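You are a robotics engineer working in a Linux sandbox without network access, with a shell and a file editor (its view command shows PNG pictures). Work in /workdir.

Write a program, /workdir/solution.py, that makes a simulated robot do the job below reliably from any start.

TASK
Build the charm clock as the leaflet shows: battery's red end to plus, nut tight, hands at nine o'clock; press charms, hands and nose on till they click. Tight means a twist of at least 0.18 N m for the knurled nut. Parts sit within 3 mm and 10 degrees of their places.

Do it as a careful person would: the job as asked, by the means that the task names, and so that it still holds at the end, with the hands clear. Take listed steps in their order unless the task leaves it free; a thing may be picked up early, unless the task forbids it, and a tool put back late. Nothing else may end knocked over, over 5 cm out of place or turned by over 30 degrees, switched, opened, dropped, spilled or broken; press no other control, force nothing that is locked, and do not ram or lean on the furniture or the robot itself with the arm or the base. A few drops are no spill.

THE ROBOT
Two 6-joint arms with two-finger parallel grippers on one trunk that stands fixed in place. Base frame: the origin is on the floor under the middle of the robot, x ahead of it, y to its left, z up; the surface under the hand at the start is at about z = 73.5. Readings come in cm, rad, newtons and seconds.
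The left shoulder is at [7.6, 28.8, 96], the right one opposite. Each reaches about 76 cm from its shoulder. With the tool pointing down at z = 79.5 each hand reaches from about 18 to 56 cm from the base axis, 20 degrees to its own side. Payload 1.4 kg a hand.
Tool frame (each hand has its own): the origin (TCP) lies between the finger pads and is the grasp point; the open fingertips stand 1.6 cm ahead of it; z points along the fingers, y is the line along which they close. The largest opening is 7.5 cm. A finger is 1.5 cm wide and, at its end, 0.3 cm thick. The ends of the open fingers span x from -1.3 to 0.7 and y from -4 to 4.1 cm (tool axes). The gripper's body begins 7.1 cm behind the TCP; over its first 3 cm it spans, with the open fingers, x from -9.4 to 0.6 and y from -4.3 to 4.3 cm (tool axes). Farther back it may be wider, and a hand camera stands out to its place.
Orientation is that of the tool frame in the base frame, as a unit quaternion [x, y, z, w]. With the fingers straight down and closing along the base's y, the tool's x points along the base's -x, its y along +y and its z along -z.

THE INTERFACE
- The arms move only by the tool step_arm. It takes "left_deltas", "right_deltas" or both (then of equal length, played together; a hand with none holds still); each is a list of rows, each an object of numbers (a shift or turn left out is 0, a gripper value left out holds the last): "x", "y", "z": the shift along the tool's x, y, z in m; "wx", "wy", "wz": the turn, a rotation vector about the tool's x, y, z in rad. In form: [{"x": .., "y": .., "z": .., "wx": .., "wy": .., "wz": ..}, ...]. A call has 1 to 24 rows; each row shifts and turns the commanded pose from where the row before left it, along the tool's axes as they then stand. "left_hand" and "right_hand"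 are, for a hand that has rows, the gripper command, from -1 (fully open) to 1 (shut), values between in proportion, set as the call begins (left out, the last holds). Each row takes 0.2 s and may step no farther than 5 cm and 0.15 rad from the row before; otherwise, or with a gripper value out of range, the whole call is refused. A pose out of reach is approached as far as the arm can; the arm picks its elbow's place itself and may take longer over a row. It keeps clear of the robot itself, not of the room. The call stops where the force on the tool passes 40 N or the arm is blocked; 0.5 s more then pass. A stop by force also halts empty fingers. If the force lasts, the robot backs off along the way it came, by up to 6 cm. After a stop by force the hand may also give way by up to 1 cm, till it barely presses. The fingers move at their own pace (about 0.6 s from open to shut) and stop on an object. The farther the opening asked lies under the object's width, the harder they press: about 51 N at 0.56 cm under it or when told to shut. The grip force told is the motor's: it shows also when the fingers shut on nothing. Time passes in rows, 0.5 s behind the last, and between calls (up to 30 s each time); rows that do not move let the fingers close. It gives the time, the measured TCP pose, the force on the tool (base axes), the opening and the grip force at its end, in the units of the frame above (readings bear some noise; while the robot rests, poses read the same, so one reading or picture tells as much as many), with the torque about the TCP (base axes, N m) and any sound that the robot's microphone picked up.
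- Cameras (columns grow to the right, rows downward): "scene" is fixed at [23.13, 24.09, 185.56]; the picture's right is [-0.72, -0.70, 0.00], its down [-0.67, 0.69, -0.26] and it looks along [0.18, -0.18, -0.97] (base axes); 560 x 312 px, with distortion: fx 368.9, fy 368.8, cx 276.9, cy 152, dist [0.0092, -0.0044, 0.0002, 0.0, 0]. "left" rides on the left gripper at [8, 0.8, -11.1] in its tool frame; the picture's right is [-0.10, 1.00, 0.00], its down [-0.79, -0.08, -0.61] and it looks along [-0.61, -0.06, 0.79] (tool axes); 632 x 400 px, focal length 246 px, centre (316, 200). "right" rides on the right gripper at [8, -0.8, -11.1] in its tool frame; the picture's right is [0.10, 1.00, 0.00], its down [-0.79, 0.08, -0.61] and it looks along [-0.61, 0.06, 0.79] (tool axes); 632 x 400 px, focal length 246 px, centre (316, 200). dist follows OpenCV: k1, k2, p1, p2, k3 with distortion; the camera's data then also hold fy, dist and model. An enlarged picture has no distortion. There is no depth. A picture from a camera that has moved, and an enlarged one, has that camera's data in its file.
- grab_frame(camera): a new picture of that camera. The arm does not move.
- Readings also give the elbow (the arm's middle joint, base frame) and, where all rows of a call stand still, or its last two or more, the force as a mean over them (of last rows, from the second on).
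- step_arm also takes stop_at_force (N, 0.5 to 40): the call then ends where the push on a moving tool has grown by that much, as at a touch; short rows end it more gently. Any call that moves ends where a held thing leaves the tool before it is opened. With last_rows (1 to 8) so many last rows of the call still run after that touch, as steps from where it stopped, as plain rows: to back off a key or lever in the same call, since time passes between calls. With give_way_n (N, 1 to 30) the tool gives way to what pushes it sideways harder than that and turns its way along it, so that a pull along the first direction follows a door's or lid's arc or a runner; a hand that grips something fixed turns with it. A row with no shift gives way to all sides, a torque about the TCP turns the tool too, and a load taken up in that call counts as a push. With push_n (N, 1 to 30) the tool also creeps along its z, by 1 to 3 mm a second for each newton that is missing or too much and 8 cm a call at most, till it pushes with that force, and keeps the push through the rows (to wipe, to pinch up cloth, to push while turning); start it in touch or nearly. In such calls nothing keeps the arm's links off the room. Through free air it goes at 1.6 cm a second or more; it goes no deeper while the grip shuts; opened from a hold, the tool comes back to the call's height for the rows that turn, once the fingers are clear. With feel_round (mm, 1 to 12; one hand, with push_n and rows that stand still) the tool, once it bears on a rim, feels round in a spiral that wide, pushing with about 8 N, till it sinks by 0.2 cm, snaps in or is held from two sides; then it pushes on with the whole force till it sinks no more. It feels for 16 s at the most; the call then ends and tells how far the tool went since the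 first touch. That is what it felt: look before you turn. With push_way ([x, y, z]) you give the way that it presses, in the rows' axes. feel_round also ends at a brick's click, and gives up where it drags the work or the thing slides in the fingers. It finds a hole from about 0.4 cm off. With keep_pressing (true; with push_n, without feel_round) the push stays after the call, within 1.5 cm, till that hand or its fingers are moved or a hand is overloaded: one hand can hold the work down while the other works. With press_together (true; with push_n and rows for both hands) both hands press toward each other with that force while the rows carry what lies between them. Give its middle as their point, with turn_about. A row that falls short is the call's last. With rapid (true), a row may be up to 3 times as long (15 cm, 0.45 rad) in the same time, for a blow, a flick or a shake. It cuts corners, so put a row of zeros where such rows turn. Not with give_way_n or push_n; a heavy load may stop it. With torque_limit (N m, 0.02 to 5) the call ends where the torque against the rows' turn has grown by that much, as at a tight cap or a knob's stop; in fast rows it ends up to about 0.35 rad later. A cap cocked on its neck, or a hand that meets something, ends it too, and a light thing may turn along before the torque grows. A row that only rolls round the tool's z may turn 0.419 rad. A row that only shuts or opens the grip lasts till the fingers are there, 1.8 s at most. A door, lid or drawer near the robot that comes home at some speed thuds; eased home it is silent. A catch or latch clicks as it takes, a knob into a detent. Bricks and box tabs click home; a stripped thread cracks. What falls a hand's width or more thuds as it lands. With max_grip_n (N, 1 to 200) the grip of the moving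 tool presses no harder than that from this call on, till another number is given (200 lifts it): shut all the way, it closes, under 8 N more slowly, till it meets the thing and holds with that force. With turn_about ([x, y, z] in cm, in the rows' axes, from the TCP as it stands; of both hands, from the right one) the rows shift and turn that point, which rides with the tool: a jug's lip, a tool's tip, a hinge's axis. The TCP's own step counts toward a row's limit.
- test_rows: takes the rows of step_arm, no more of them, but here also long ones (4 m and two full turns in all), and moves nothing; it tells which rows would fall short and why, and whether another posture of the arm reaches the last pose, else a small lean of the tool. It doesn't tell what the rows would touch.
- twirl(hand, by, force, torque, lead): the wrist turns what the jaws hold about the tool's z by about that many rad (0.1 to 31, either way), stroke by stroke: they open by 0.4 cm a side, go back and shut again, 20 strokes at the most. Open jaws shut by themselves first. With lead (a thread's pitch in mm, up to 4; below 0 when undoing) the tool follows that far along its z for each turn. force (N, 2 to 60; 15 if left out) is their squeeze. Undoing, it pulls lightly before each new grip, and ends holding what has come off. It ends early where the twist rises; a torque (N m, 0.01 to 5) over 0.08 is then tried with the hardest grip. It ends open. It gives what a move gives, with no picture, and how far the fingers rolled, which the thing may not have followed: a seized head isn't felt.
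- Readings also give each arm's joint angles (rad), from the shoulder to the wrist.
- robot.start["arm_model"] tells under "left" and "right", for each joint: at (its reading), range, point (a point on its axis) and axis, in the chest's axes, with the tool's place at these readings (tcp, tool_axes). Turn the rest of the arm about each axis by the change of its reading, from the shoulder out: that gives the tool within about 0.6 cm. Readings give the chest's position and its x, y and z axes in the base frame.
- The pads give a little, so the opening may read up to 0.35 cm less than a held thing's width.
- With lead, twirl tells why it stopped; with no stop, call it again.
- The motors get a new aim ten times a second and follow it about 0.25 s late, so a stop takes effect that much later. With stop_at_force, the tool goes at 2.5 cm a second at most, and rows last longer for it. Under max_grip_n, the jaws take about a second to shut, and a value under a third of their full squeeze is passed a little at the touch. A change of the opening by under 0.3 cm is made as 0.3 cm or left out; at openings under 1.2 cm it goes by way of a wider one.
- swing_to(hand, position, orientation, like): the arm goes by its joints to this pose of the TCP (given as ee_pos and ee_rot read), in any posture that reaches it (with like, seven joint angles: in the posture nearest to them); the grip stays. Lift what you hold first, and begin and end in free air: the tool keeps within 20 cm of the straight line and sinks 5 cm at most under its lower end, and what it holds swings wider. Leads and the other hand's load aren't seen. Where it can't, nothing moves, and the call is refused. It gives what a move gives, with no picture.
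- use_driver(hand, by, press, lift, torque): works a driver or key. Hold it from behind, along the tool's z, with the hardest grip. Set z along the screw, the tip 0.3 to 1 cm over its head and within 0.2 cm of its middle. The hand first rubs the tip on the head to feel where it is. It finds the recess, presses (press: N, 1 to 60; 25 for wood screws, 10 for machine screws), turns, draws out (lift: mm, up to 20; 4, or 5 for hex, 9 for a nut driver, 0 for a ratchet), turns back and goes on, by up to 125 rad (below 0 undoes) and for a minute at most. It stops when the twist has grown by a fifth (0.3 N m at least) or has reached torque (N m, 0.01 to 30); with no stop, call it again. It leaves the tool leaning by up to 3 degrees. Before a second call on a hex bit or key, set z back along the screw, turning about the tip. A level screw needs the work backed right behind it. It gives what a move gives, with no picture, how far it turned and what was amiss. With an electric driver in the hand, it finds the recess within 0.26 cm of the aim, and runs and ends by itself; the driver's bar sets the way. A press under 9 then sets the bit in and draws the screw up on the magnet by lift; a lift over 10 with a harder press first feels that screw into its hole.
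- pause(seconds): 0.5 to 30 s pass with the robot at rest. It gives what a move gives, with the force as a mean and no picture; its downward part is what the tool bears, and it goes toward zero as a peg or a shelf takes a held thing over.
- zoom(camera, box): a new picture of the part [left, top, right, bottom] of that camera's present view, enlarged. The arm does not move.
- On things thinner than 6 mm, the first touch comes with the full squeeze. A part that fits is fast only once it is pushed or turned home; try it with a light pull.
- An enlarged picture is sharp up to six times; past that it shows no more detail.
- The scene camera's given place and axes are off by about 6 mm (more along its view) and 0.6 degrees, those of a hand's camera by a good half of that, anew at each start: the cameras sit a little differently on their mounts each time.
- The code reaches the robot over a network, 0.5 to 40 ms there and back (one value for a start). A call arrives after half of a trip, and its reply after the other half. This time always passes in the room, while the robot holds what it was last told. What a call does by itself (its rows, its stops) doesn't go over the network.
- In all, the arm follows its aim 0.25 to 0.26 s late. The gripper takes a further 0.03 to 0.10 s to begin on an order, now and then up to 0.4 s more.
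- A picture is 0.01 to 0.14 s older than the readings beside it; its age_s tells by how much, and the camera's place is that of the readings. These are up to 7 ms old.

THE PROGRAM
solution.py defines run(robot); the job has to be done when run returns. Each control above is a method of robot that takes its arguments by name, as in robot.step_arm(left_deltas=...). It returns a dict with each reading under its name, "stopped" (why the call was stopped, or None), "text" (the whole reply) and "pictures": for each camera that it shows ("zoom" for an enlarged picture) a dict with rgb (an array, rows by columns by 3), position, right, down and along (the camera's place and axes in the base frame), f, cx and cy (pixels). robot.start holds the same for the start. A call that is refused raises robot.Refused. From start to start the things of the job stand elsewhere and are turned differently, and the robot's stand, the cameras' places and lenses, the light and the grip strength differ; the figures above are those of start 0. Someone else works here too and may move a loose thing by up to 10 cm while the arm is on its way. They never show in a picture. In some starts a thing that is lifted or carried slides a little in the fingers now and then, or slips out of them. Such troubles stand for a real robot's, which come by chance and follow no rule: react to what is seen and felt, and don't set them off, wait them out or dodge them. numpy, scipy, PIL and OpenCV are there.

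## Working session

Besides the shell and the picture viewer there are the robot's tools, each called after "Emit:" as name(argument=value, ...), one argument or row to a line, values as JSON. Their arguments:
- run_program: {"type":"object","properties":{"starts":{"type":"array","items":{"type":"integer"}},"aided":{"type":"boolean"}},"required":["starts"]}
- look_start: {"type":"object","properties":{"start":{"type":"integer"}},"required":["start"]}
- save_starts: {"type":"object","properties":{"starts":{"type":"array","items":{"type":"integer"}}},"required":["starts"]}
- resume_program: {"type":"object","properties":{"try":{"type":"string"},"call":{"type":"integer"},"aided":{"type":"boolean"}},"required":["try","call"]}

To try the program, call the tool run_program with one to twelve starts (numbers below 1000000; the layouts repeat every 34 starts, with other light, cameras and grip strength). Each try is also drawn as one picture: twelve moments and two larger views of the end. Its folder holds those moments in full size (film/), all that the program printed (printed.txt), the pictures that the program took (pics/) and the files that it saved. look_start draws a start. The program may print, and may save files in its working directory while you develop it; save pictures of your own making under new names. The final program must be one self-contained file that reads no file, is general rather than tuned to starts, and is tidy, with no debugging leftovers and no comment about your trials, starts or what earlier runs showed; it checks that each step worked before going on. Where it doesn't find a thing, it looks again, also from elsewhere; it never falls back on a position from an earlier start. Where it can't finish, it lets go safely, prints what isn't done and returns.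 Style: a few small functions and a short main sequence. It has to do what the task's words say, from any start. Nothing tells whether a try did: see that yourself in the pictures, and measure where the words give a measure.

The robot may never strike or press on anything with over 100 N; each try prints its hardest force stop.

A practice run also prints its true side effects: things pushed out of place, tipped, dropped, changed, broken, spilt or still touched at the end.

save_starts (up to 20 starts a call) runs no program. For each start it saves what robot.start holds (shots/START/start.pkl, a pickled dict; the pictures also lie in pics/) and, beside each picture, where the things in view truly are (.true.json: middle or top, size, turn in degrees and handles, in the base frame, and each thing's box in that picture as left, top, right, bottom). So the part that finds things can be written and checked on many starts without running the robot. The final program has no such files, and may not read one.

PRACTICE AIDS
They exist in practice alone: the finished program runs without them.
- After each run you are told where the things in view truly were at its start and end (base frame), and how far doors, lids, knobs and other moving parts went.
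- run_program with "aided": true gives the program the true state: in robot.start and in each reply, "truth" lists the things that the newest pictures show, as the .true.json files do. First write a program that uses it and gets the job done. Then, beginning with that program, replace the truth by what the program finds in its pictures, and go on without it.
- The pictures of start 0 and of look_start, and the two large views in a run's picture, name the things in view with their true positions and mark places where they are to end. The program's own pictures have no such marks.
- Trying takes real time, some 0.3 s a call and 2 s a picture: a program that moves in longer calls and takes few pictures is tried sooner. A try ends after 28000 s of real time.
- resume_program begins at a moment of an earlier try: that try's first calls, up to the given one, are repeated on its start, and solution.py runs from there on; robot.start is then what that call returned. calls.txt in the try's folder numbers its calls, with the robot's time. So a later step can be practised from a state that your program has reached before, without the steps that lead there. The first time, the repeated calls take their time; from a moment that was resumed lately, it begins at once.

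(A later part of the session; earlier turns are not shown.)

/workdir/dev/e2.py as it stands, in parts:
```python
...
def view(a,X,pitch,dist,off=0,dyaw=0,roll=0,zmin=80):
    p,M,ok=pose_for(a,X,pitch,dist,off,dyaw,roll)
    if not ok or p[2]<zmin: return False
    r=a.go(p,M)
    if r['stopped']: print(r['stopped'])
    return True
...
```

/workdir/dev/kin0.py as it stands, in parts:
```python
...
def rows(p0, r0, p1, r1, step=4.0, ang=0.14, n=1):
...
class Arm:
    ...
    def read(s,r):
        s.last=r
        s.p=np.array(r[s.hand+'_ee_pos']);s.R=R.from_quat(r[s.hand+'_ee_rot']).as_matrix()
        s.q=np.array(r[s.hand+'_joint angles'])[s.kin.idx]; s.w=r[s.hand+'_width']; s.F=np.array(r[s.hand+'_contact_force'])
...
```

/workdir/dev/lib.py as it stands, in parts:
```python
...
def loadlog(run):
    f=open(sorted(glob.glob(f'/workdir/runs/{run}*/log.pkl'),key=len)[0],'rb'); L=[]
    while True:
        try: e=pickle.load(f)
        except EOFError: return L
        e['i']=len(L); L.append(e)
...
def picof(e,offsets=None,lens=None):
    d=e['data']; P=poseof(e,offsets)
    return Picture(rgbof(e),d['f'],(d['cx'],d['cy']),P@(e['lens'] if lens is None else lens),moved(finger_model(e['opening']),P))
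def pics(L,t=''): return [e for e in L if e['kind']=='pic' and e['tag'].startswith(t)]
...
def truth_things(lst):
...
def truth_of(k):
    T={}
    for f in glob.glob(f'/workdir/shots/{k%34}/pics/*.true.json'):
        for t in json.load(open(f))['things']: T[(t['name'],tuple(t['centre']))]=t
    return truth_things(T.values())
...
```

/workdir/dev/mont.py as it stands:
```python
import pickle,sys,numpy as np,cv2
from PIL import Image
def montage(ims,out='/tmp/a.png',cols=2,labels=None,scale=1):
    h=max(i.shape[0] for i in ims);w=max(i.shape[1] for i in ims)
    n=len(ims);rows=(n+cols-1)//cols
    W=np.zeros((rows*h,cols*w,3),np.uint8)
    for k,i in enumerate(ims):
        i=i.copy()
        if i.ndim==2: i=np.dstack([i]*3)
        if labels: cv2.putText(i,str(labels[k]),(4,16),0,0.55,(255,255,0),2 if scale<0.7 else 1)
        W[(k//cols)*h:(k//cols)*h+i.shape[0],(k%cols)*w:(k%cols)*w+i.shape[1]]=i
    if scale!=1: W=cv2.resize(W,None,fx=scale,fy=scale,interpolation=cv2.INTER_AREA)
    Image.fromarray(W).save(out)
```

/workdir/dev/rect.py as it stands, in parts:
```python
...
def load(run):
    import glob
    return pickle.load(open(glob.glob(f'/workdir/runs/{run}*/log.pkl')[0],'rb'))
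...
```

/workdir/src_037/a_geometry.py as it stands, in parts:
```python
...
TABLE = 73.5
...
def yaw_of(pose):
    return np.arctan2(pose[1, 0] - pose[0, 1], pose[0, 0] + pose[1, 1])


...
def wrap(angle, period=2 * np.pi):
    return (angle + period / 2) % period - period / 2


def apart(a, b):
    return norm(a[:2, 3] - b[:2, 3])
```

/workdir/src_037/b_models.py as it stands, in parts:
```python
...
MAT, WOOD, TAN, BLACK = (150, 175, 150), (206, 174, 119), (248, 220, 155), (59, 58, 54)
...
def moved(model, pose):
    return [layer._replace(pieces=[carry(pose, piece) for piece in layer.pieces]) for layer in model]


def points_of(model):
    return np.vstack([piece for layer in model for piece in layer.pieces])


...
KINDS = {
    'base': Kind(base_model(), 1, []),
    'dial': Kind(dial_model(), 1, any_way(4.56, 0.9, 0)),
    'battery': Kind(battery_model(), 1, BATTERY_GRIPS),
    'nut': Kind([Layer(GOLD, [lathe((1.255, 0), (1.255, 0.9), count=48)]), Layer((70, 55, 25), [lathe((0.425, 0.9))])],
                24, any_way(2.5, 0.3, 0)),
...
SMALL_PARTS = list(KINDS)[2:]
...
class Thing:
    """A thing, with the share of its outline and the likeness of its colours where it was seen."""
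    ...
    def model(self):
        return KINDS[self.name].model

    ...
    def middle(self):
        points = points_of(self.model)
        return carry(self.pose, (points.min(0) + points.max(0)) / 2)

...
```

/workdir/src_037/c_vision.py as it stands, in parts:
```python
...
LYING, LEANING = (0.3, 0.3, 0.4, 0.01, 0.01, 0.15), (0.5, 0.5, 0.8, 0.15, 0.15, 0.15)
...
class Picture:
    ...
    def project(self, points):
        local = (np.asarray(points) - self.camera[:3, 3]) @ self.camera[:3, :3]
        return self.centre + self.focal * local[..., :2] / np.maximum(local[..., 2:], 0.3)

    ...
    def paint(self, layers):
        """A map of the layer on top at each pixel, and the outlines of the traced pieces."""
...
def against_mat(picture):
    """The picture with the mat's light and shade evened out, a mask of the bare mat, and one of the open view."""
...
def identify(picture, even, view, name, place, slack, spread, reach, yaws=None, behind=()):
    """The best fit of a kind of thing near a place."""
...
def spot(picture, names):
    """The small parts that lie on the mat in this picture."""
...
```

```bash
cd /workdir; df -h /workdir | tail -1; cat > dev/r13.py <<'EOF'
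exec(open('/workdir/dev/lib.py').read())
name=sys.argv[1]; ims=[]; last=None
for run,e,T in pickle.load(open(f'/tmp/{name}.pkl','rb')):
    pic=picof(e); even,mat,view=against_mat(pic)
    t=identify(pic,even,view,name,np.r_[T.middle[:2],TABLE],1.2,LYING,0.2)
    lab=pic.paint(moved([t.model[0]._replace(pieces=[p[p[:,2]>p[:,2].max()-0.01] for p in t.model[0].pieces])]+t.model[1:],t.pose))[0]
    top=cv2.erode((lab==0).astype(np.uint8),np.ones((3,3),np.uint8))>0
    u=pic.project(T.middle); x,y=u.astype(int)
    if top.any(): print(run,e['call'],round(t.share,2),round(t.likeness,2),'raw',np.median(pic.rgb[top],0),'even',np.median(even[top],0).round(),'mat',(np.median(pic.smooth[top]/even[top],0)*MAT).round())
    else: print(run,e['call'],'none')
    ims.append(np.pad(pic.rgb,((45,45),(45,45),(0,0)))[y:y+90,x:x+90])
ims+=[ims[0]*0]*(-len(ims)%15)
cv2.imwrite('/tmp/a.png',np.vstack([np.hstack(ims[i:i+15]) for i in range(0,len(ims),15)])[...,::-1])
EOF
python dev/r13.py 'yellow bear'
```

```text
/dev/vda        252G   17G   65G  21% /
036_start1 72 0.66 0.18 raw [246. 233. 132.] even [200. 202. 112.] mat [185. 203. 177.]
036_start1 73 0.7 0.19 raw [235. 222. 125.] even [200. 202. 112.] mat [176. 193. 168.]
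036_start1 76 0.63 0.23 raw [214. 188.  69.] even [223. 204.  77.] mat [144. 161. 139.]
036_start1 77 0.57 0.11 raw [228. 215. 117.] even [196. 196. 107.] mat [173. 191. 167.]
036_start10 79 0.73 0.11 raw [255. 242. 140.] even [187. 195. 115.] mat [203. 216. 184.]
036_start10 80 0.72 0.13 raw [239. 222. 129.] even [192. 196. 115.] mat [186. 198. 168.]
036_start11 78 0.65 0.24 raw [236. 225. 154.] even [232. 222. 143.] mat [153. 178. 160.]
036_start11 79 0.66 0.24 raw [237. 226. 154.] even [232. 222. 144.] mat [153. 178. 160.]
036_start13 38 0.67 0.22 raw [243. 217. 104.] even [210. 200.  96.] mat [173. 189. 162.]
036_start13 39 0.78 0.32 raw [255. 233. 116.] even [209. 204. 101.] mat [182. 199. 172.]
036_start13 78 0.42 0.14 raw [251. 233. 130.] even [209. 204. 114.] mat [178. 198. 171.]
036_start13 80 0.76 0.25 raw [226. 209. 113.] even [211. 204. 110.] mat [160. 178. 155.]
036_start13 81 0.73 0.25 raw [217. 200. 108.] even [211. 205. 109.] mat [153. 170. 148.]
036_start14 77 0.89 0.44 raw [192. 144.  26.] even [279. 218.  40.] mat [102. 115. 101.]
036_start14 78 0.88 0.45 raw [201. 151.  28.] even [279. 218.  41.] mat [107. 121. 106.]
036_start15 37 0.63 0.32 raw [222. 200. 112.] even [234. 218. 120.] mat [142. 160. 139.]
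036_start15 76 0.94 0.49 raw [252. 213.  52.] even [253. 220.  54.] mat [149. 169. 144.]
036_start15 77 0.91 0.49 raw [219. 184.  43.] even [255. 221.  52.] mat [129. 146. 124.]
036_start16 41 0.95 0.44 raw [216. 188.  33.] even [250. 214.  38.] mat [129. 153. 134.]
036_start16 82 0.85 0.43 raw [255. 240. 104.] even [233. 220.  95.] mat [163. 191. 166.]
036_start17 77 0.84 0.46 raw [229. 189.  36.] even [271. 223.  44.] mat [126. 148. 126.]
036_start17 78 0.82 0.46 raw [230. 190.  37.] even [272. 223.  45.] mat [126. 148. 126.]
036_start3 79 0.73 0.33 raw [240. 222. 150.] even [265. 257. 182.] mat [136. 151. 123.]
036_start6 76 0.92 0.5 raw [229. 198.  77.] even [279. 235.  88.] mat [123. 148. 133.]
036_start6 77 0.92 0.5 raw [214. 186.  72.] even [280. 235.  87.] mat [114. 138. 124.]
036_start7 37 0.85 0.3 raw [241. 216.  98.] even [218. 204.  93.] mat [166. 185. 158.]
036_start7 81 0.91 0.41 raw [255. 227.  76.] even [225. 211.  73.] mat [169. 187. 156.]
036_start9 77 0.95 0.47 raw [220. 173.   4.] even [284. 226.   8.] mat [117. 135. 113.]
036_start9 78 0.9 0.48 raw [231. 182.   4.] even [281. 223.   8.] mat [124. 144. 120.]
036_start9 85 0.98 0.45 raw [255. 229.  13.] even [247. 223.  14.] mat [153. 178. 151.]
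036_start9 86 0.99 0.46 raw [255. 219.  12.] even [260. 224.  16.] mat [145. 169. 143.]
037_start11 72 0.76 0.3 raw [226. 212. 131.] even [235. 221. 130.] mat [144. 168. 151.]
037_start11 73 0.77 0.3 raw [232. 217. 134.] even [235. 221. 130.] mat [148. 172. 155.]
037_start11 76 0.81 0.29 raw [228. 209. 101.] even [229. 210.  97.] mat [149. 174. 157.]
037_start11 77 0.78 0.29 raw [231. 212. 103.] even [229. 210.  97.] mat [151. 177. 159.]
037_start16 82 0.82 0.36 raw [255. 249. 140.] even [231. 226. 125.] mat [165. 192. 167.]
037_start16 83 0.84 0.36 raw [255. 249. 140.] even [230. 226. 125.] mat [165. 193. 168.]
037_start34 74 0.92 0.49 raw [215. 183.  75.] even [285. 246. 102.] mat [113. 131. 112.]
037_start36 84 0.87 0.5 raw [216. 175.  51.] even [293. 234.  69.] mat [109. 130. 112.]
037_start36 85 0.87 0.5 raw [204. 165.  47.] even [295. 235.  69.] mat [102. 121. 105.]
037_start38 79 0.0 0.0 raw [254. 253. 142.] even [170. 192. 119.] mat [222. 230. 180.]
037_start38 80 0.85 0.17 raw [255. 236. 125.] even [192. 202. 117.] mat [198. 204. 159.]
037_start39 71 0.88 0.45 raw [214.  158.5  25. ] even [273. 222.  38.] mat [118. 125. 104.]
037_start39 72 0.86 0.45 raw [214.5 159.   25. ] even [274. 224.  38.] mat [118. 125. 104.]
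037_start39 79 0.71 0.38 raw [254. 219. 156.] even [292. 279. 206.] mat [129. 137. 114.]
037_start42 76 0.41 0.11 raw [245. 244. 176.] even [241. 258. 196.] mat [149. 162. 128.]
037_start42 77 0.46 0.08 raw [255. 254. 191.] even [233. 250. 196.] mat [160. 173. 137.]
037_start46 77 0.85 0.44 raw [192. 145.  10.] even [279. 219.  18.] mat [103. 116. 103.]
037_start46 78 0.86 0.44 raw [200. 151.  12.] even [278. 219.  20.] mat [107. 121. 108.]
037_start51 73 0.88 0.47 raw [227. 174.  36.] even [279. 226.  47.] mat [122. 135. 118.]
037_start51 74 0.95 0.47 raw [250. 192.  41.] even [278. 226.  48.] mat [135. 149. 130.]
037_start52 81 0.71 0.36 raw [249. 227. 160.] even [265. 253. 172.] mat [141. 157. 139.]
037_start52 82 0.7 0.36 raw [248. 226. 160.] even [265. 253. 171.] mat [140. 156. 139.]
037_start53 77 0.82 0.3 raw [246. 218. 126.] even [229. 223. 135.] mat [160. 171. 140.]
037_start53 78 0.81 0.17 raw [255.  244.5 143. ] even [209. 222. 135.] mat [182. 193. 158.]
037_start9 78 0.85 0.47 raw [229. 177.   4.] even [283. 222.   9.] mat [122. 141. 117.]
037_start9 79 0.88 0.47 raw [210. 162.   4.] even [274. 214.   9.] mat [117. 135. 113.]
037_start9 86 0.98 0.46 raw [248. 204.   2.] even [270. 221.   4.] mat [137. 159. 135.]
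037_start9 87 0.97 0.47 raw [235. 193.   2.] even [272. 222.   5.] mat [129. 150. 127.]
```

View /tmp/a.png

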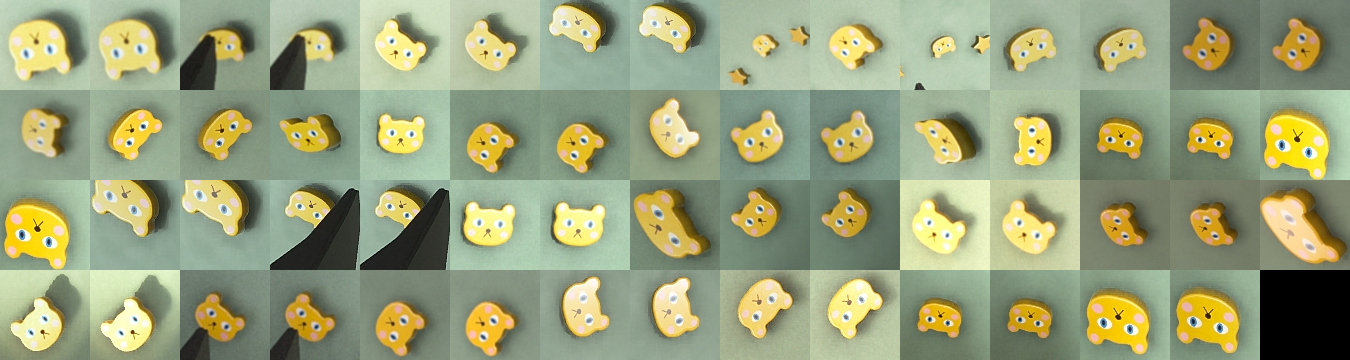

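```bash
cd /workdir; cat > dev/r14.py <<'EOF'
exec(open('/workdir/dev/lib.py').read())
import os
out=[]
for run in sorted(glob.glob('/workdir/runs/03[6-7]_start*')):
    run=os.path.basename(run); k=int(run.split('start')[1])
    L=loadlog(run); first=min(e['call'] for e in pics(L,'hover'))
    T={}
    for e in L:
        if e['call']<first and e.get('truth'):
            for t in truth_things(e['truth']): T[(t.name,tuple(t.middle.round(0)))]=t
    T=list(T.values()); T+=[t for t in truth_of(k) if not any(t.name==o.name and apart(t.pose,o.pose)<1 for o in T)]
    for e in pics(L,'tile'):
        if e['call']<first and e['data']['f']>400: out.append((run,{k:v for k,v in e.items() if k!='truth'},[(t.name,t.pose) for t in T]))
pickle.dump(out,open('/tmp/tiles.pkl','wb')); print(len(out))
EOF
python dev/r14.py; cat > dev/r15.py <<'EOF'
exec(open('/workdir/dev/lib.py').read())
cv2.setNumThreads(1)
if len(sys.argv)>2: exec(open(sys.argv[2]).read())
from multiprocessing import Pool
D=pickle.load(open('/tmp/tiles.pkl','rb'))
def one(i):
    run,e,T=D[i]; T=[Thing(*t) for t in T]; pic=picof(e); found=spot(pic,SMALL_PARTS); view=against_mat(pic)[2]; rows=[]
    for t in T:
        if t.name in SMALL_PARTS:
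            u=pic.project(points_of(t.layers))
            f=[o for o in found if o.name==t.name and norm((o.middle-t.middle)[:2])<1.5]
            if f or ((u>6).all() and (u<pic.size-6).all() and ndimage.map_coordinates(view.astype(float),u.T[::-1],order=0).mean()>0.98):
                rows.append((run,e['call'],t.name,tuple(t.middle[:2].round()),'hit' if f else 'miss',f[0].share if f else 0,f[0].likeness if f else 0,abs(wrap(yaw_of(f[0].pose)-yaw_of(t.pose),2*np.pi/KINDS[t.name].symmetry)) if f else 0))
    for o in found:
        if not any(o.name==t.name and norm((o.middle-t.middle)[:2])<1.5 for t in T): rows.append((run,e['call'],o.name,tuple(o.middle[:2].round()),'false',o.share,o.likeness,0))
    return rows
with Pool(2) as p: R=sum(p.map(one,range(len(D)),4),[])
pickle.dump(R,open(f'/tmp/det_{sys.argv[1]}.pkl','wb'))
for n in SMALL_PARTS:
    r=[x for x in R if x[2]==n]; h=[x for x in r if x[4]=='hit']
    print(f'{n:12} hit {len(h):4} miss {sum(x[4]=="miss" for x in r):3} false {sum(x[4]=="false" for x in r):3} badyaw {sum(x[7]>0.25 for x in h)} share {np.percentile([x[5] for x in h],[5,50]).round(2)} like {np.percentile([x[6] for x in h],[5,50]).round(2)}',
      'never',{(x[0],x[3]) for x in r if x[4]=='miss'}-{(x[0],x[3]) for x in h} or '')
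EOF
export OMP_NUM_THREADS=1 OPENBLAS_NUM_THREADS=1; time python dev/r15.py base | sed 's/np.float64//g' | cut -c1-260
```

```text
432
Still running in the background as job /tmp/bash_jobs.1000/17c13150b88a (pid 12664).
```

```bash
cd /workdir; awk -F'[][]' '$2>=891 && $2<=1080' runs/037_start39/text.txt | grep -v -E "^\[[0-9]+\] +(near|down|touch)" | cut -c1-200 | head -90
```

```text
[891] truth [([54.9, 12.1, 77.8], [77.2, 78.3], -90.0, 0)] [54.87 12.12 77.26] 125.55
[891] SNAP star
[891] STEP 12 star
[891] route star [ 37.11 -24.64] 0.82 right final pitch 24.0 width 2.85
[894] hover star 0.97 0.53 0.97 [ 0.15 -0.12  0.09] 0.39 z 0.01
[897]    round 0.85 by reading [-0.21  0.22 -0.07] seen [-0.24  0.26  0.03]
[900] gripped 2.72 2.85 [-0.23  0.41  0.04] 51.7
[901] held star [0.95] [-0.18 -0.03 -0.03 -0.23  0.49 -8.62] 2.72
[901]    grasp error [ 0.22 -0.01  0.05] tips 0.65
[903]    >> stopped in row 14 (right hand): the held thing left the tool; the commanded pose is now the measured one
[903] TROUBLE the right arm met something
[910] clock 0.83 [ 0.   -0.12  0.04 -0.07  0.07  0.1 ] z 0.11
[911] on clock star 0.0 0.0 [7.5  0.   3.66] 0.0
[913] clock 0.64 [ 0.11  0.05 -0.1  -0.15 -0.23 -0.05] z 0.02
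[914] on clock star 0.38 0.1 [13.24 -5.71  3.76] 4.47
[916] clock 0.71 [-0.04 -0.06 -0.04  0.05  0.11 -0.03] z -0.02
[917] on clock star 0.0 0.0 [7.5  0.   3.66] 0.0
[920] clock 0.9 [-0.15  0.11  0.   -0.01  0.03  0.18] z -0.02
[920] route star [ 41.09 -35.26] 0.82 right final pitch 24.0 width 2.85
[923] hover star 0.94 0.41 0.95 [ 0.25 -0.11  0.12] 0.01 z -0.01
[926]    round 0.92 by reading [-0.02  0.07 -0.01] seen [-0.    0.   -0.03]
[929] gripped 2.72 2.85 [-0.02  0.02 -0.06] 54.0
[930] held star [0.92] [-0.01 -0.02  0.06 -0.1   0.17 -0.13] 2.72
[930]    grasp error [ 0.    0.02 -0.09] tips 0.51
[934] clock 0.82 [ 0.17 -0.03 -0.   -0.   -0.08 -0.15] z -0.02
[935] held star [0.94] [ 0.   -0.07 -0.04 -0.23 -0.34  0.04] 2.72
[940] clock 0.65 [ 0.07 -0.08 -0.16 -0.14 -0.16  0.1 ] z -0.18
[940]    MISS star right aim [0. 0.] miss [0.24 0.22 1.31] tips 0.55
[941]    press 8 [-3.6, -0.8, 10.9] False
[942]    press 16 [-0.1, -0.2, 17.7] True
[947] clock 0.87 [-0.14  0.06  0.29  0.29  0.27  0.04] z 0.11
[948] truth [([54.9, -2.2, 77.8], [77.2, 78.3], -91.0, 0)] [54.72 -2.27 77.27] 125.76
[948] SNAP star
[948] STEP 13 star
[948] route star [ 36.86 -29.95] 0.02 right final pitch 0.0 width 2.85
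[951] hover star 0.82 0.52 0.81 [0.31 0.15 0.03] 0.6 z -0.02
[954]    round 0.85 by reading [-0.18 -0.07 -0.18] seen [-0.18  0.02 -0.18]
[958]    round 0.84 by reading [-0.13  0.03  0.05] seen [-0.02 -0.    0.03]
[961] gripped 2.72 2.85 [-0.02 -0.    0.04] 55.3
[962] held star [0.86] [ 0.   -0.01 -0.05  0.06  0.01 -0.  ] 2.72
[962]    grasp error [0.   0.   0.08] tips 0.68
[966] clock 0.89 [ 0.07  0.01 -0.22 -0.24 -0.1  -0.07] z -0.12
[967] held star [0.76] [-0.01 -0.02 -0.03 -0.07 -0.08 -0.06] 2.72
[973] clock 0.87 [ 0.02 -0.05 -0.13 -0.1  -0.08 -0.37] z -0.25
[973]    MISS star right aim [0. 0.] miss [ 0.53 -0.16  1.37] tips 0.7
[974]    press 8 [-1.4, 0.7, 13.8] False
[975]    press 16 [0.1, 2.0, 20.1] True
[980] clock 0.9 [ 0.06  0.08  0.28  0.12  0.09 -0.06] z 0.04
[981] truth [([46.2, -2.2, 77.8], [77.2, 78.3], 126.0, 0)] [46.41 -2.34 77.2 ] -90.74
[981] SNAP star
[981] STEP 14 star
[1058] clock 0.91 [-0.33 -0.05 -0.04  0.04  0.13  0.18] z -0.0
[1059] on clock star 0.0 0.0 [7.5  0.   3.66] 0.0
[1061] clock 0.88 [ 0.15  0.02  0.03  0.05 -0.17 -0.23] z 0.02
[1062] on clock star 0.0 0.0 [7.5  0.   3.66] 0.0
[1065] clock 0.87 [ 0.01 -0.06 -0.07 -0.12  0.06  0.04] z -0.05
[1066] on clock star 0.0 0.0 [ 7.5  -0.    3.66] 0.0
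[1070] clock 0.84 [ 0.01 -0.02  0.09  0.13  0.18  0.17] z 0.05
[1071] on clock star 0.0 0.0 [7.5  0.   3.66] 0.0
[1073] clock 0.64 [ 0.02  0.04 -0.04 -0.06 -0.25  0.01] z 0.01
[1074] on clock star 0.38 0.1 [13.41 -5.73  3.76] 3.26
[1076] clock 0.77 [ 0.04 -0.07  0.03 -0.08  0.05  0.  ] z 0.04
[1077] on clock star 0.0 0.0 [7.5  0.   3.66] 0.0
[1077] TROUBLE no star is to be seen
```

```bash
cd /workdir; grep -n "truth" runs/037_start9/text.txt | cut -c1-200; awk -F'[][]' '$2>=455 && $2<=490' runs/037_start9/text.txt | cut -c1-200 | head -50
```

```text
81:[154] truth [([45.1, 4.9, 75.5], [74.7, 76.4], -90.0, 3)] [45.38  4.54 74.56] -89.65
115:[196] truth [([50.7, 4.8, 77.4], [76.6, 78.3], -89.0, 0)] [51.08  4.62 76.56] -89.53
136:[225] truth [([50.7, 4.9, 79.2], [78.8, 79.7], 168.0, 0)] [51.06  4.59 78.24] 135.31
356:[682] truth [([52.1, 15.5, 77.8], [77.2, 78.3], -93.0, 0)] [52.27 15.44 77.13] -93.76
384:[724] truth [([43.3, 7.8, 77.8], [77.2, 78.3], -94.0, 0)] [43.42  7.59 77.04] -93.95
404:[751] truth [([51.0, -1.0, 77.8], [77.2, 78.3], -94.0, 0)] [51.18 -1.35 77.2 ] -93.76
437:[812] truth [([59.9, 6.7, 77.7], [77.2, 78.3], -93.0, 0)] [60.27  6.5  77.19] -93.61
470:[855] truth [([59.0, 10.8, 77.8], [77.2, 78.3], -94.0, 0)] [59.49 10.62 77.17] -94.3
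497:[903] truth [([58.5, 2.5, 77.8], [77.2, 78.3], -93.0, 0)] [59.03  2.11 77.2 ] -94.39
519:[931] truth [([44.2, 3.5, 77.8], [77.2, 78.3], -95.0, 0)] [44.36  3.44 77.17] -94.15
543:[967] truth [([44.8, 11.9, 77.8], [77.2, 78.3], -95.0, 0)] [45.01 11.79 77.18] -94.37
636:[1118] truth [([56.8, 14.0, 77.8], [77.2, 78.3], -95.0, 0)] [57.06 13.79 77.13] 48.74
665:[1163] truth [([55.6, -0.1, 78.0], [77.5, 78.6], 49.0, 0)] [56.13 -0.26 77.25] 121.71
688:[1194] truth [([47.3, 0.5, 77.8], [77.2, 78.3], -22.0, 0)] [47.37  0.19 77.14] 49.24
734:[1281] truth [([48.6, 14.7, 77.8], [77.2, 78.3], -94.0, 0)] [48.69 14.76 77.08] 121.2
770:[1340] truth [([52.1, 8.9, 79.8], [79.4, 80.3], -95.0, 0)] [52.33  6.89 78.93] -5.11
802:[1395] truth [] [52.28  7.16 80.28] -94.74
849:[1485] truth [] [52.24  7.   81.19] 160.21
[457] nut grip 2.36 [-1.11  0.37 -0.27]
[459]    >> stopped in row 3 (left hand): the torque grew by the amount asked; the commanded pose is now the measured one
[459] screw 0 -0.09 [-1.04  0.28  0.05] 34.31 2.36 2.1 True
[460] screw 3 0.12 [-1.31  0.24 -0.37] 27.77 2.36 17.4 False
[461] screw 2 0.14 [-1.64  0.47 -1.02] 24.55 2.36 6.8 False
[462] screw 3 0.07 [-0.11 -0.37  1.11] 21.68 2.36 8.1 False
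[463] screw 2 0.06 [-1.48  0.42 -0.11] 17.49 2.36 12.9 False
[464] screw 1 0.09 [-1.55  0.52 -0.08] 14.58 2.36 7.8 False
[465] screw 0 0.0 [-1.41  1.03 -0.16] -57.71 2.36 9.3 False
[466]    >> stopped in row 4 (left hand): the torque grew by the amount asked; the commanded pose is now the measured one
[466] screw 0 -0.04 [-1.21  1.   -0.05] -63.1 2.36 2.6 True
[467] screw 3 0.02 [-1.29  1.02 -0.14] -63.85 2.36 11.0 False
[468] screw 2 0.06 [-1.18  0.95 -0.11] -66.87 2.36 10.3 False
[469] screw 1 0.08 [-1.    0.92 -0.12] -70.03 2.36 12.0 False
[470]    >> stopped in row 3 (left hand): the torque grew by the amount asked; the commanded pose is now the measured one
[470] screw 0 -0.04 [-0.8   0.83  0.03] -75.57 2.36 4.2 True
[471] screw 3 0.02 [-0.77  0.83 -0.06] -77.24 2.36 11.7 False
[472] screw 2 0.05 [-0.79  0.85 -0.24] -81.24 2.36 18.5 False
[473] screw 1 0.06 [-0.62  0.67 -0.05] -84.46 2.36 18.1 False
[474]    >> stopped in row 3 (left hand): the torque grew by the amount asked; the commanded pose is now the measured one
[474] screw 0 -0.02 [-0.88  0.77 -0.64] -86.74 2.36 0.5 True
[475] screw 3 0.1 [-0.45  0.45  0.03] -91.76 2.36 16.5 False
[478]    >> stopped in row 16 (left hand): the force on the tool passed its limit at 40 N (the readings are from after the stop); the commanded pose is now the measured one
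[479] clock 0.08 [-0.13  0.3  -0.06  0.27 -0.44 -0.4 ] z 0.02
[481] clock 0.86 [-0.83 -0.83 -0.05  0.52 -0.47  0.8 ] z 0.04
[487] nut grip 2.48 [ 0.11 -0.17  0.17]
[489] screw 2 0.1 [-0.14 -0.05 -0.1 ] 31.61 2.48 5.6 False
[490] screw 1 0.05 [-0.24 -0.05 -0.15] 28.21 2.48 6.6 False
```

```bash
cd /workdir; sed -n 637,666p runs/037_start9/text.txt | cut -c1-200; echo; awk -F'[][]' '$2>=225 && $2<=458' runs/037_start9/text.txt | grep -E "nut grip|clock|>>|screw 0" | cut -c1-150 | head -90
```

```text
[1118] SNAP star
[1118] STEP 12 star
[1118] route star [ 63.11 -31.79] 1.49 right final pitch 30.0 width 2.85
[1121] hover star 1.0 0.59 1.0 [-0.21 -0.26  0.1 ] 1.39 z 0.11
[1124]    round 0.96 by reading [-0.11  0.01  0.02] seen [-0.04 -0.16  0.03]
[1127] gripped 0.0 2.85 [ 0.02 -0.16  0.06] 44.3
[1130] route star [ 62.84 -31.87] 1.49 right final pitch 30.0 width 2.85
[1132] hover star 0.99 0.58 0.0 [ 1.18 -1.24  0.03] 49.51 z 0.12
[1132] route star [ 35.53 -23.22] 1.49 right final pitch 30.0 width 2.85
[1134] hover star 0.97 0.55 0.96 [ 0.23  0.08 -0.19] 0.07 z 0.02
[1137]    round 0.96 by reading [-0.06  0.01 -0.07] seen [-0.07 -0.01  0.04]
[1140] gripped 2.6 2.85 [0.12 0.03 0.04] 54.7
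[1141] held star [0.45, 0.4, 0.94, 0.11, 0.03, 0.95, 0.05, 0.39, 0.97, 0.09] [ -0.27   0.4    0.13  -2.67   7.93 -21.52] 2.6
[1141]    grasp error [ 0.16 -0.35 -0.06] tips 0.51
[1145] clock 0.6 [-0.1   0.08  0.14 -0.11  0.06  0.06] z 0.07
[1146] held star [0.86] [-0.01 -0.    0.01 -0.09  0.05  1.01] 2.58
[1147]    near [ 0.5 -2.2 12.3 -1.1  0.1  0.4] F [-0.3, 0.2, -0.9] 
[1148]    down [ 0.5 -3.4  6.  -0.5 -0.   0.1] F [0.8, 0.1, 0.1] 
[1149]    down [ 0.  -5.3  3.  -1.2  0.1 -0.1] F [-4.6, -1.7, 0.0] 
[1150]    down [ 0.3 -2.8  2.5 -0.9  0.1  0.1] F [-3.8, -2.0, 0.9] 
[1151]    down [  1.3   7.5 -11.3   2.4  -0.4   0.2] F [0.0, -0.4, 2.0] 
[1152]    touch [ 0.7 -0.1 -3.3  0.2 -0.2  0.3] F [-3.6, -1.4, 4.8] 
[1153] clock 0.17 [-0.14 -0.07 -0.14 -0.1  -0.49  1.27] z -0.07
[1155] clock 0.62 [-0.06  0.11 -0.15  0.03 -0.27  0.41] z -0.08
[1155]    MISS star right aim [0. 0.] miss [0.42 0.87 1.04] tips 0.51
[1156]    press 8 [-1.9, -1.7, 11.1] False
[1157]    press 16 [-4.2, -2.2, 18.8] True
[1162] clock 0.53 [-0.09  0.04  0.24 -0.18  0.61  0.51] z 0.16
[1163] truth [([55.6, -0.1, 78.0], [77.5, 78.6], 49.0, 0)] [56.13 -0.26 77.25] 121.71
[1163] SNAP star

[227] clock 0.85 [ 0.02  0.16 -0.01  0.06  0.23  0.04] z -0.02
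[232] nut grip 2.46 [-0.07  0.02 -0.02]
[234] screw 0 0.05 [-0.38  0.02 -0.18] -37.74 2.45 8.8 False
[235] screw 0 0.02 [-0.56  0.07 -0.54] -92.18 2.44 8.1 False
[240] clock 0.84 [ 0.    0.    0.03 -0.01 -0.08  0.08] z 0.0
[245] nut grip 2.44 [-0.06  0.06 -0.21]
[247]    >> stopped in row 21 (left hand): the torque grew by the amount asked; the commanded pose is now the measured one
[247] screw 0 -0.03 [-0.23 -0.08 -0.08] -28.99 2.44 0.8 True
[251]    >> stopped in row 3 (left hand): the torque grew by the amount asked; the commanded pose is now the measured one
[251] screw 0 -0.08 [-0.21 -0.07 -0.06] -42.27 2.44 -0.6 True
[255]    >> stopped in row 12 (left hand): the torque grew by the amount asked; the commanded pose is now the measured one
[255] screw 0 -0.04 [-0.18 -0.25 -0.04] -88.08 2.43 2.0 True
[261] clock 0.83 [ 0.01  0.06 -0.02 -0.16  0.07 -0.18] z -0.02
[268] nut grip 2.44 [ 0.02 -0.04  0.39]
[272] screw 0 0.02 [-0.25 -0.07 -0.2 ] -44.2 2.42 6.2 False
[273] screw 0 0.07 [-0.05 -0.26 -0.14] -92.32 2.41 6.2 False
[278] clock 0.83 [0.02 0.02 0.01 0.03 0.08 0.06] z -0.01
[281] nut grip 2.46 [ 0.13  0.08 -0.06]
[283] screw 0 0.07 [-0.23 -0.02 -0.18] -37.22 2.45 10.6 False
[284] screw 0 0.04 [-0.77  0.08 -0.87] -92.03 2.45 4.1 False
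[289] clock 0.85 [ 0.02  0.08  0.06  0.11 -0.04  0.06] z 0.05
[292] nut grip 2.44 [-0.06  0.05  0.26]
[294] screw 0 0.04 [-0.33  0.01 -0.2 ] -37.47 2.41 10.0 False
[295] screw 0 0.04 [-0.63  0.05 -0.69] -91.7 2.38 9.7 False
[300] clock 0.85 [ 0.02  0.05 -0.07 -0.04 -0.03  0.24] z -0.02
[305] nut grip 2.48 [ 0.01  0.11 -0.02]
[307] screw 0 0.03 [-0.26 -0.08 -0.22] -37.47 2.48 9.0 False
[308] screw 0 0.01 [-1.03  0.17 -1.15] -91.98 2.48 6.8 False
[313] clock 0.84 [ 0.04  0.1   0.03  0.02  0.06 -0.07] z 0.01
[320] nut grip 2.36 [-0.01  0.03  0.82]
[322] screw 0 0.05 [-0.31  0.04 -0.23] -37.47 2.36 5.1 False
[323] screw 0 0.05 [-0.73  0.15 -0.9 ] -91.54 2.36 8.4 False
[328] clock 0.85 [ 0.    0.12  0.01 -0.07 -0.1   0.02] z 0.02
[339] clock 0.85 [-0.07 -0.31 -0.57 -0.95  0.76  0.16] z -0.54
[346] nut grip 2.46 [ 0.12 -0.15  0.34]
[348] screw 0 0.03 [-0.17 -0.13 -0.2 ] -37.38 2.46 15.3 False
[349]    >> stopped in row 3 (left hand): the torque grew by the amount asked; the commanded pose is now the measured one
[349] screw 0 -0.04 [-0.06 -0.22 -0.08] -40.21 2.46 0.2 True
[353]    >> stopped in row 3 (left hand): the torque grew by the amount asked; the commanded pose is now the measured one
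[353] screw 0 -0.11 [-0.07 -0.22 -0.06] -52.84 2.46 0.4 True
[357]    >> stopped in row 8 (left hand): the torque grew by the amount asked; the commanded pose is now the measured one
[357] screw 0 -0.03 [ 0.02 -0.34 -0.01] -87.36 2.46 1.7 True
[364] clock 0.86 [ 0.19  0.29  0.53  1.05 -0.73 -0.23] z -0.02
[371] nut grip 2.42 [ 0.11 -0.02  0.24]
[374] screw 0 0.12 [-0.37  0.08 -0.23] -41.06 2.4 7.2 False
[375] screw 0 0.03 [-0.7   0.17 -0.83] -91.66 2.39 7.7 False
[380] clock 0.86 [ 0.01  0.18  0.04  0.02 -0.07  0.15] z 0.02
[391] clock 0.86 [ 0.35  0.52  0.14 -0.02  0.09 -0.09] z 0.16
[402] clock 0.86 [-0.37 -0.03 -0.08 -0.29  0.43 -0.  ] z 0.09
[409] nut grip 2.48 [-0.07  0.01 -0.19]
[411]    >> stopped in row 21 (left hand): the torque grew by the amount asked; the commanded pose is now the measured one
[411] screw 0 -0.03 [-0.8  -0.06 -0.17] -36.77 2.48 1.6 True
[415] screw 0 0.02 [-2.22  0.86 -2.13] -91.19 2.48 10.1 False
[420] clock 0.14 [-0.02  0.26 -0.02  0.23 -0.54  0.95] z 0.07
[422] clock 0.86 [-0.31 -0.25 -0.01 -0.11 -0.08 -2.45] z 0.08
[427] nut grip 2.38 [-0.21 -0.01  0.08]
[429] screw 0 0.05 [-0.96  0.44 -0.28] -38.02 2.36 10.9 False
[430] screw 0 0.01 [-3.21  1.57 -3.07] -91.48 2.38 3.5 False
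[435] clock 0.11 [ 0.09  0.13 -0.04  0.34 -0.51  0.91] z 0.04
[437] clock 0.87 [-0.13  0.34 -0.39 -0.26  0.03  4.2 ] z -0.31
[448] clock 0.05 [ 0.21  0.11  0.29  0.53 -0.48 -0.09] z -0.03
[450] clock 0.88 [ 0.54  0.55  0.4   0.26  0.03 -0.28] z 0.08
[457] nut grip 2.36 [-1.11  0.37 -0.27]
```

```bash
cd /workdir; cat > /tmp/t.py <<'EOF'
exec(open('/workdir/dev/lib.py').read())
L=loadlog('037_start9')
for e in L:
    if e['kind']=='step' and (409<=e['call']<=416 or 427<=e['call']<=432 or 457<=e['call']<=465 or 1147<=e['call']<=1157):
        s=e['side']; r=e['reply']
        print(e['call'],s[0],np.degrees(e['reading']).round(1),np.degrees(r[s+'_joint angles']).round(1),r[s+'_ee_pos'],e['pose'][:3,3],r[s+'_contact_force'],len(e['rows']))
print([np.degrees(e['offsets']) for e in L if e['call'] in (409,1147)][::3])
EOF
python /tmp/t.py | cut -c1-230; cat /tmp/bash_jobs.1000/17c13150b88a/stdout
```

```text
432
battery      hit   71 miss   9 false   0 badyaw 0 share [0.71 0.85] like [0.37 0.47] never {('037_start46', ((64.0), (18.0))), ('037_start34', ((66.0), (12.0))), ('037_start34', ((63.0), (9.0)))}
nut          hit   86 miss   0 false   2 badyaw 0 share [0.92 0.98] like [0.46 0.55] never 
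green bear   hit  104 miss   2 false   0 badyaw 0 share [0.84 0.93] like [0.23 0.39] never 
blue bear    hit   85 miss   2 false   0 badyaw 0 share [0.68 0.83] like [0.31 0.42] never 
yellow bear  hit   55 miss   3 false   0 badyaw 0 share [0.66 0.85] like [0.18 0.43] never {('037_start42', ((30.0), (-36.0)))}
red bear     hit   71 miss   4 false   0 badyaw 0 share [0.87 0.96] like [0.26 0.49] never 
heart        hit  358 miss   2 false   4 badyaw 2 share [0.67 0.93] like [0.2  0.52] never 
star         hit  329 miss   8 false   2 badyaw 0 share [0.72 0.89] like [0.31 0.56] never 
hour hand    hit   88 miss   0 false   6 badyaw 1 share [0.77 0.99] like [0.3  0.51] never Traceback (most recent call last):
  File "/tmp/t.py", line 1, in <module>
    exec(open('/workdir/dev/lib.py').read())
    ~~~~^^^^^^^^^^^^^^^^^^^^^^^^^^^^^^^^^^^^
  File "<string>", line 4, in <module>
ModuleNotFoundError: No module named 'mont'
```

```bash
cd /workdir; cp /tmp/t.py dev/t.py; python dev/t.py | cut -c1-230; tail -4 /tmp/bash_jobs.1000/17c13150b88a/stdout; tail -4 /tmp/bash_jobs.1000/17c13150b88a/stderr
```

```text
409 l [-30.1  76.5  21.9  77.2  16.5  55.3] [ 30.3  76.8   0.   21.2  77.6 106.4  55.3] [51.68, 4.79, 80.04] [51.96  4.1  80.11] [2.3, -1.0, 8.0] 3
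410 l [-30.2  73.7  27.9  75.   16.5  55.4] [ 30.3  73.6   0.   28.   74.9 106.5  55.4] [51.11, 5.06, 79.91] [51.4   4.32 79.95] [-2.6, 4.0, 11.6] 7
411 l [-28.3  64.5  46.5  56.6  -4.2 -15.1] [ 28.2  64.5   0.   46.5  56.6  85.8 -15.1] [51.69, 5.43, 79.75] [51.28  4.55 79.96] [0.7, -0.5, 1.6] 21
412 l [-28.   62.5  50.7  53.6  -6.  -19.1] [ 27.9  62.4   0.   50.8  53.5  84.  -19.1] [51.64, 5.54, 79.68] [51.22  4.69 79.93] [0.9, -1.7, 7.4] 5
413 l [-27.9  62.7  50.3  53.9  -7.2 -22.6] [ 27.7  62.8   0.   50.2  53.9  82.8 -22.5] [51.72, 5.49, 79.63] [51.28  4.67 79.88] [-4.0, -1.0, 8.8] 5
414 l [-27.8  63.1  49.5  54.6  -8.3 -25.7] [ 27.6  63.1   0.   49.5  54.6  81.6 -25.7] [51.8, 5.46, 79.64] [51.34  4.67 79.89] [-6.4, -0.3, 9.9] 5
415 l [-25.9  77.8  24.   79.9 -21.1 -71.9] [ 25.8  77.3   0.   25.   79.3  68.8 -71.8] [50.91, 5.96, 78.05] [50.33  5.66 77.98] [-3.1, -2.0, 10.1] 14
416 l [-25.9  73.9  26.3  74.5 -21.4 -71.8] [ 25.9  73.8   0.   26.6  74.3  68.5 -71.8] [53.09, 4.71, 80.42] [52.5   4.48 80.54] [4.9, -2.2, 5.7] 3
427 l [-29.8  72.9  28.5  74.6  16.   55.8] [ 29.9  73.    0.   28.3  74.8 106.   55.9] [51.34, 5.23, 80.31] [51.58  4.4  80.38] [-0.4, 0.9, -0.9] 3
428 l [-29.8  72.9  28.7  74.9  16.   55.8] [ 29.9  72.9   0.   28.7  74.9 106.   55.8] [51.16, 5.34, 80.25] [51.4  4.5 80.3] [-2.2, 1.3, 8.2] 6
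429 l [-27.8  61.5  52.   54.   -4.4 -16.8] [ 27.6  61.6   0.   51.9  54.1  85.4 -16.9] [51.27, 6.23, 79.89] [50.88  5.37 80.12] [-5.0, 1.0, 10.9] 21
430 l [-26.1  80.2  20.8  84.8 -19.7 -72.7] [ 25.9  79.8   0.   21.7  84.3  70.3 -72.7] [49.73, 6.91, 77.49] [49.16  6.62 77.32] [-5.8, 1.6, 3.5] 16
431 l [-26.1  82.2  19.9  85.6 -19.8 -72.9] [ 26.   81.9   0.   20.4  85.3  70.2 -72.9] [49.16, 7.13, 76.23] [48.61  6.87 76.01] [2.6, -0.4, -0.1] 3
432 l [-26.1  82.5  13.8  85.4 -19.8 -73.5] [ 25.9  81.3   0.   16.3  84.   70.1 -73.6] [51.34, 6.08, 78.27] [50.72  5.84 78.21] [1.7, -0.1, 5.9] 3
457 l [-29.7  72.5  30.   73.3  15.6  55.7] [ 29.9  72.8   0.   29.3  73.8 105.5  55.7] [51.28, 5.07, 79.95] [51.6   4.37 80.03] [-3.0, 1.6, 6.0] 3
458 l [-29.7  73.   29.3  74.4  15.7  55.9] [ 29.9  72.9   0.   29.4  74.4 105.8  56. ] [51.06, 5.27, 79.9] [51.36  4.53 79.94] [-1.6, -0.5, 12.8] 6
459 l [-29.8  73.8  27.3  74.9  15.7  55.7] [ 29.9  73.4   0.   28.1  74.4 105.6  55.6] [51.37, 4.99, 80.01] [51.68  4.29 80.08] [3.9, -3.3, 2.1] 22
460 l [-29.8  76.5  22.7  76.8  14.3  49.3] [ 29.7  76.1   0.   23.6  76.3 104.3  49.3] [51.31, 5.24, 79.66] [51.42  4.28 79.67] [-0.1, -1.4, 17.4] 5
461 l [-29.6  77.7  21.7  77.3  13.6  46. ] [ 29.5  78.1   0.   21.   77.8 103.5  46. ] [51.02, 5.48, 79.07] [51.11  4.52 79.02] [0.8, -1.2, 6.8] 5
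462 l [-29.5  71.6  29.6  69.6  12.8  42.4] [ 29.4  71.8   0.   29.4  69.8 102.7  42.4] [52.5, 4.74, 80.94] [52.54  3.75 81.13] [-5.4, 2.4, 8.1] 5
463 l [-29.2  71.2  33.   69.7  11.3  38.4] [ 29.1  71.2   0.   32.9  69.8 101.3  38.4] [51.19, 5.54, 79.89] [51.24  4.54 79.94] [-6.0, 2.2, 12.9] 5
464 l [-29.1  70.   35.3  68.   10.6  35.4] [ 29.   70.    0.   35.2  68.1 100.7  35.3] [51.13, 5.67, 79.91] [51.16  4.67 79.97] [-2.1, -0.1, 7.8] 5
465 l [-26.9  66.9  41.7  62.3 -10.3 -36.8] [ 26.8  67.    0.   41.6  62.4  79.7 -36.8] [52.01, 6.32, 79.73] [51.49  5.64 79.89] [-4.9, 1.0, 9.3] 21
1147 r [26.4 73.7 29.5 54.7 18.8 19.8] [ 26.6  73.8   0.   29.3  54.9  71.2 -19.7] [55.74, -0.69, 80.2] [55.66 -0.72 80.59] [-0.3, 0.2, -0.9] 5
1148 r [26.4 77.4 23.4 57.7 18.8 19.6] [ 26.5  77.2   0.   23.9  57.4  71.3 -19.5] [55.91, -0.67, 79.59] [55.78 -0.65 79.97] [0.8, 0.1, 0.1] 6
1149 r [26.4 75.9 27.3 54.6 18.6 19.3] [ 26.5  76.1   0.   26.8  54.9  71.4 -19.2] [56.1, -0.67, 79.27] [55.95 -0.6  79.66] [-4.6, -1.7, 0.0] 6
1150 r [26.4 74.7 29.7 53.6 18.7 19.5] [ 26.4  74.5   0.   30.1  53.4  71.3 -19.6] [55.93, -0.88, 79.23] [55.72 -0.7  79.61] [-3.8, -2.0, 0.9] 6
1151 r [26.4 79.7 21.9 59.8 19.  19.6] [ 26.2  79.7   0.   21.9  59.9  70.9 -19.7] [55.12, -1.3, 77.95] [54.91 -1.09 78.25] [0.0, -0.4, 2.0] 6
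1152 r [26.4 76.9 26.2 56.1 19.  19.7] [ 26.3  77.1   0.   26.   56.2  71.  -19.7] [55.73, -0.99, 78.69] [55.51 -0.79 79.05] [-3.6, -1.4, 4.8] 5
1154 r [26.4 77.1 25.3 56.3 19.  19.8] [ 26.2  77.1   0.   25.4  56.2  70.9 -19.7] [55.96, -0.9, 78.99] [55.73 -0.69 79.36] [-1.2, 0.0, 4.4] 4
1156 r [26.3 77.4 24.9 56.7 19.  19.8] [ 26.2  77.3   0.   25.1  56.6  71.  -19.8] [55.89, -1.02, 78.88] [55.65 -0.79 79.24] [-1.9, -1.7, 11.1] 7
1157 r [26.3 77.4 25.1 57.4 19.  20. ] [ 26.2  77.1   0.   25.7  57.   71.2 -20. ] [55.62, -1.25, 78.66] [55.39 -1.01 79.01] [-4.2, -2.2, 18.8] 9
[array([ 0.  ,  0.37, -1.07, -3.57,  1.26,  7.14])]
red bear     hit   71 miss   4 false   0 badyaw 0 share [0.87 0.96] like [0.26 0.49] never 
heart        hit  358 miss   2 false   4 badyaw 2 share [0.67 0.93] like [0.2  0.52] never 
star         hit  329 miss   8 false   2 badyaw 0 share [0.72 0.89] like [0.31 0.56] never 
hour hand    hit   88 miss   0 false   6 badyaw 1 share [0.77 0.99] like [0.3  0.51] never 

real	9m56.448s
user	19m11.233s
sys	0m22.609s
```

```bash
cd /workdir; sed -n 428,434p runs/037_start9/calls.txt | cut -c1-200; cat > /tmp/probe.py <<'EOF'
import numpy as np, cv2
def show(r):
    print(r['time'], r['left_ee_pos'], np.degrees(r['left_joint angles']).round(1), r['left_contact_force'], r['left_width'], r['stopped'])
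def run(robot):
    show(robot.start)
    robot.zoom(camera='left', box=[160,120,470,330])
    r = robot.zoom(camera='scene', box=[180,40,380,170])
    for k in range(3):
        show(robot.pause(seconds=0.5))
    robot.zoom(camera='left', box=[160,120,470,330])
    r = robot.grab_frame(camera='scene')
EOF
cp /tmp/probe.py solution.py
```

```text
428 828.6 s step_arm
429 834.2 s step_arm
430 838.0 s step_arm
431 839.1 s step_arm
432 840.4 s step_arm
433 845.8 s step_arm
434 848.1 s step_arm
```

Emit:
resume_program(
  try="037_start9",
  call=430,
  aided=true,
)

```text
start 9: the program ran to its end; ended at 841 s after 7 calls; force stops 0; side effects: clock nut is still touched; picture: runs/038_start9/film.png
truly, at the start (base frame, cm): bear face dial middle [40.7, 32.2, 74.3], turned -78.0 degrees; clock battery middle [65.5, 18.1, 74.2], turned -157.0 degrees; knurled nut middle [63.7, -1.2, 73.9], turned 28.0 degrees; red bear charm middle [41.6, -27.3, 74.0], turned -100.0 degrees; pink heart charm middle [31.5, 1.8, 74.0], turned -105.0 degrees; gold star charm middle [53.6, -18.7, 74.0], turned -83.0 degrees; yellow bear charm middle [51.5, -26.3, 74.0], turned -98.0 degrees; gold star charm middle [42.6, -34.1, 74.0], turned -34.0 degrees; pink heart charm middle [58.4, -23.6, 74.0], turned -112.0 degrees; blue bear charm middle [37.5, -4.7, 74.0], turned -79.0 degrees; pink heart charm middle [39.7, -11.8, 74.0], turned -66.0 degrees; gold star charm middle [34.9, -20.8, 74.0], turned 40.0 degrees; green bear charm middle [57.9, -12.6, 74.0], turned 177.0 degrees; gold star charm middle [62.7, -31.3, 74.0], turned 78.0 degrees; pink heart charm middle [47.7, -15.3, 74.0], turned -89.0 degrees; hour hand middle [65.1, -11.5, 73.9], turned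 13.0 degrees
truly, at the end (base frame, cm): bear face dial middle [51.4, 5.1, 77.4], turned -89.0 degrees; clock battery middle [45.8, 5.0, 75.5], turned -90.0 degrees; knurled nut middle [51.4, 5.0, 78.9], turned -129.0 degrees; red bear charm middle [41.6, -27.3, 74.0], turned -100.0 degrees; pink heart charm middle [31.5, 1.8, 74.0], turned -105.0 degrees; gold star charm middle [53.6, -18.7, 74.0], turned -83.0 degrees; yellow bear charm middle [51.5, -26.3, 74.0], turned -98.0 degrees; gold star charm middle [42.6, -34.1, 74.0], turned -34.0 degrees; pink heart charm middle [58.4, -23.6, 74.0], turned -112.0 degrees; blue bear charm middle [37.5, -4.7, 74.0], turned -79.0 degrees; pink heart charm middle [39.7, -11.8, 74.0], turned -66.0 degrees; gold star charm middle [34.9, -20.8, 74.0], turned 40.0 degrees; green bear charm middle [57.9, -12.6, 74.0], turned 177.0 degrees; gold star charm middle [62.7, -31.3, 74.0], turned 78.0 degrees; pink heart charm middle [47.7, -15.3, 74.0], turned -89.0 degrees; hour hand middle [65.1, -11.5, 73.9], turned 13.0 degrees
838.0 [49.75, 6.92, 77.47] [ 25.9  79.8   0.   21.7  84.3  70.3 -72.7] [-5.9, 1.3, 3.6] 2.38 None
839.0 [50.38, 6.58, 77.25] [ 25.8  79.7   0.   22.1  82.3  69.8 -72.7] [1.3, -0.5, 5.5] 2.36 None
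840.0 [52.8, 5.44, 79.51] [ 25.6  77.8   0.   20.5  78.9  69.3 -72.7] [3.6, -0.5, 10.2] 2.36 None
841.0 [53.46, 5.13, 80.13] [ 25.5  76.9   0.   20.9  77.4  69.  -72.7] [1.5, -0.2, 10.3] 2.36 None
```

```bash
cd /workdir/runs/038_start9; ls pics | tail; python - <<'EOF'
import cv2,glob,numpy as np
f=sorted(glob.glob('pics/*.png'))[-4:]; print(f)
ims=[cv2.resize(cv2.imread(x),(632,400)) for x in f]
cv2.imwrite('/tmp/a.png',np.vstack([np.hstack(ims[:2]),np.hstack(ims[2:4])]))
EOF
```

```text
480_zoom.json
480_zoom.png
481_zoom.json
481_zoom.png
485_zoom.json
485_zoom.png
486_scene.json
486_scene.png
['pics/480_zoom.png', 'pics/481_zoom.png', 'pics/485_zoom.png', 'pics/486_scene.png']
```

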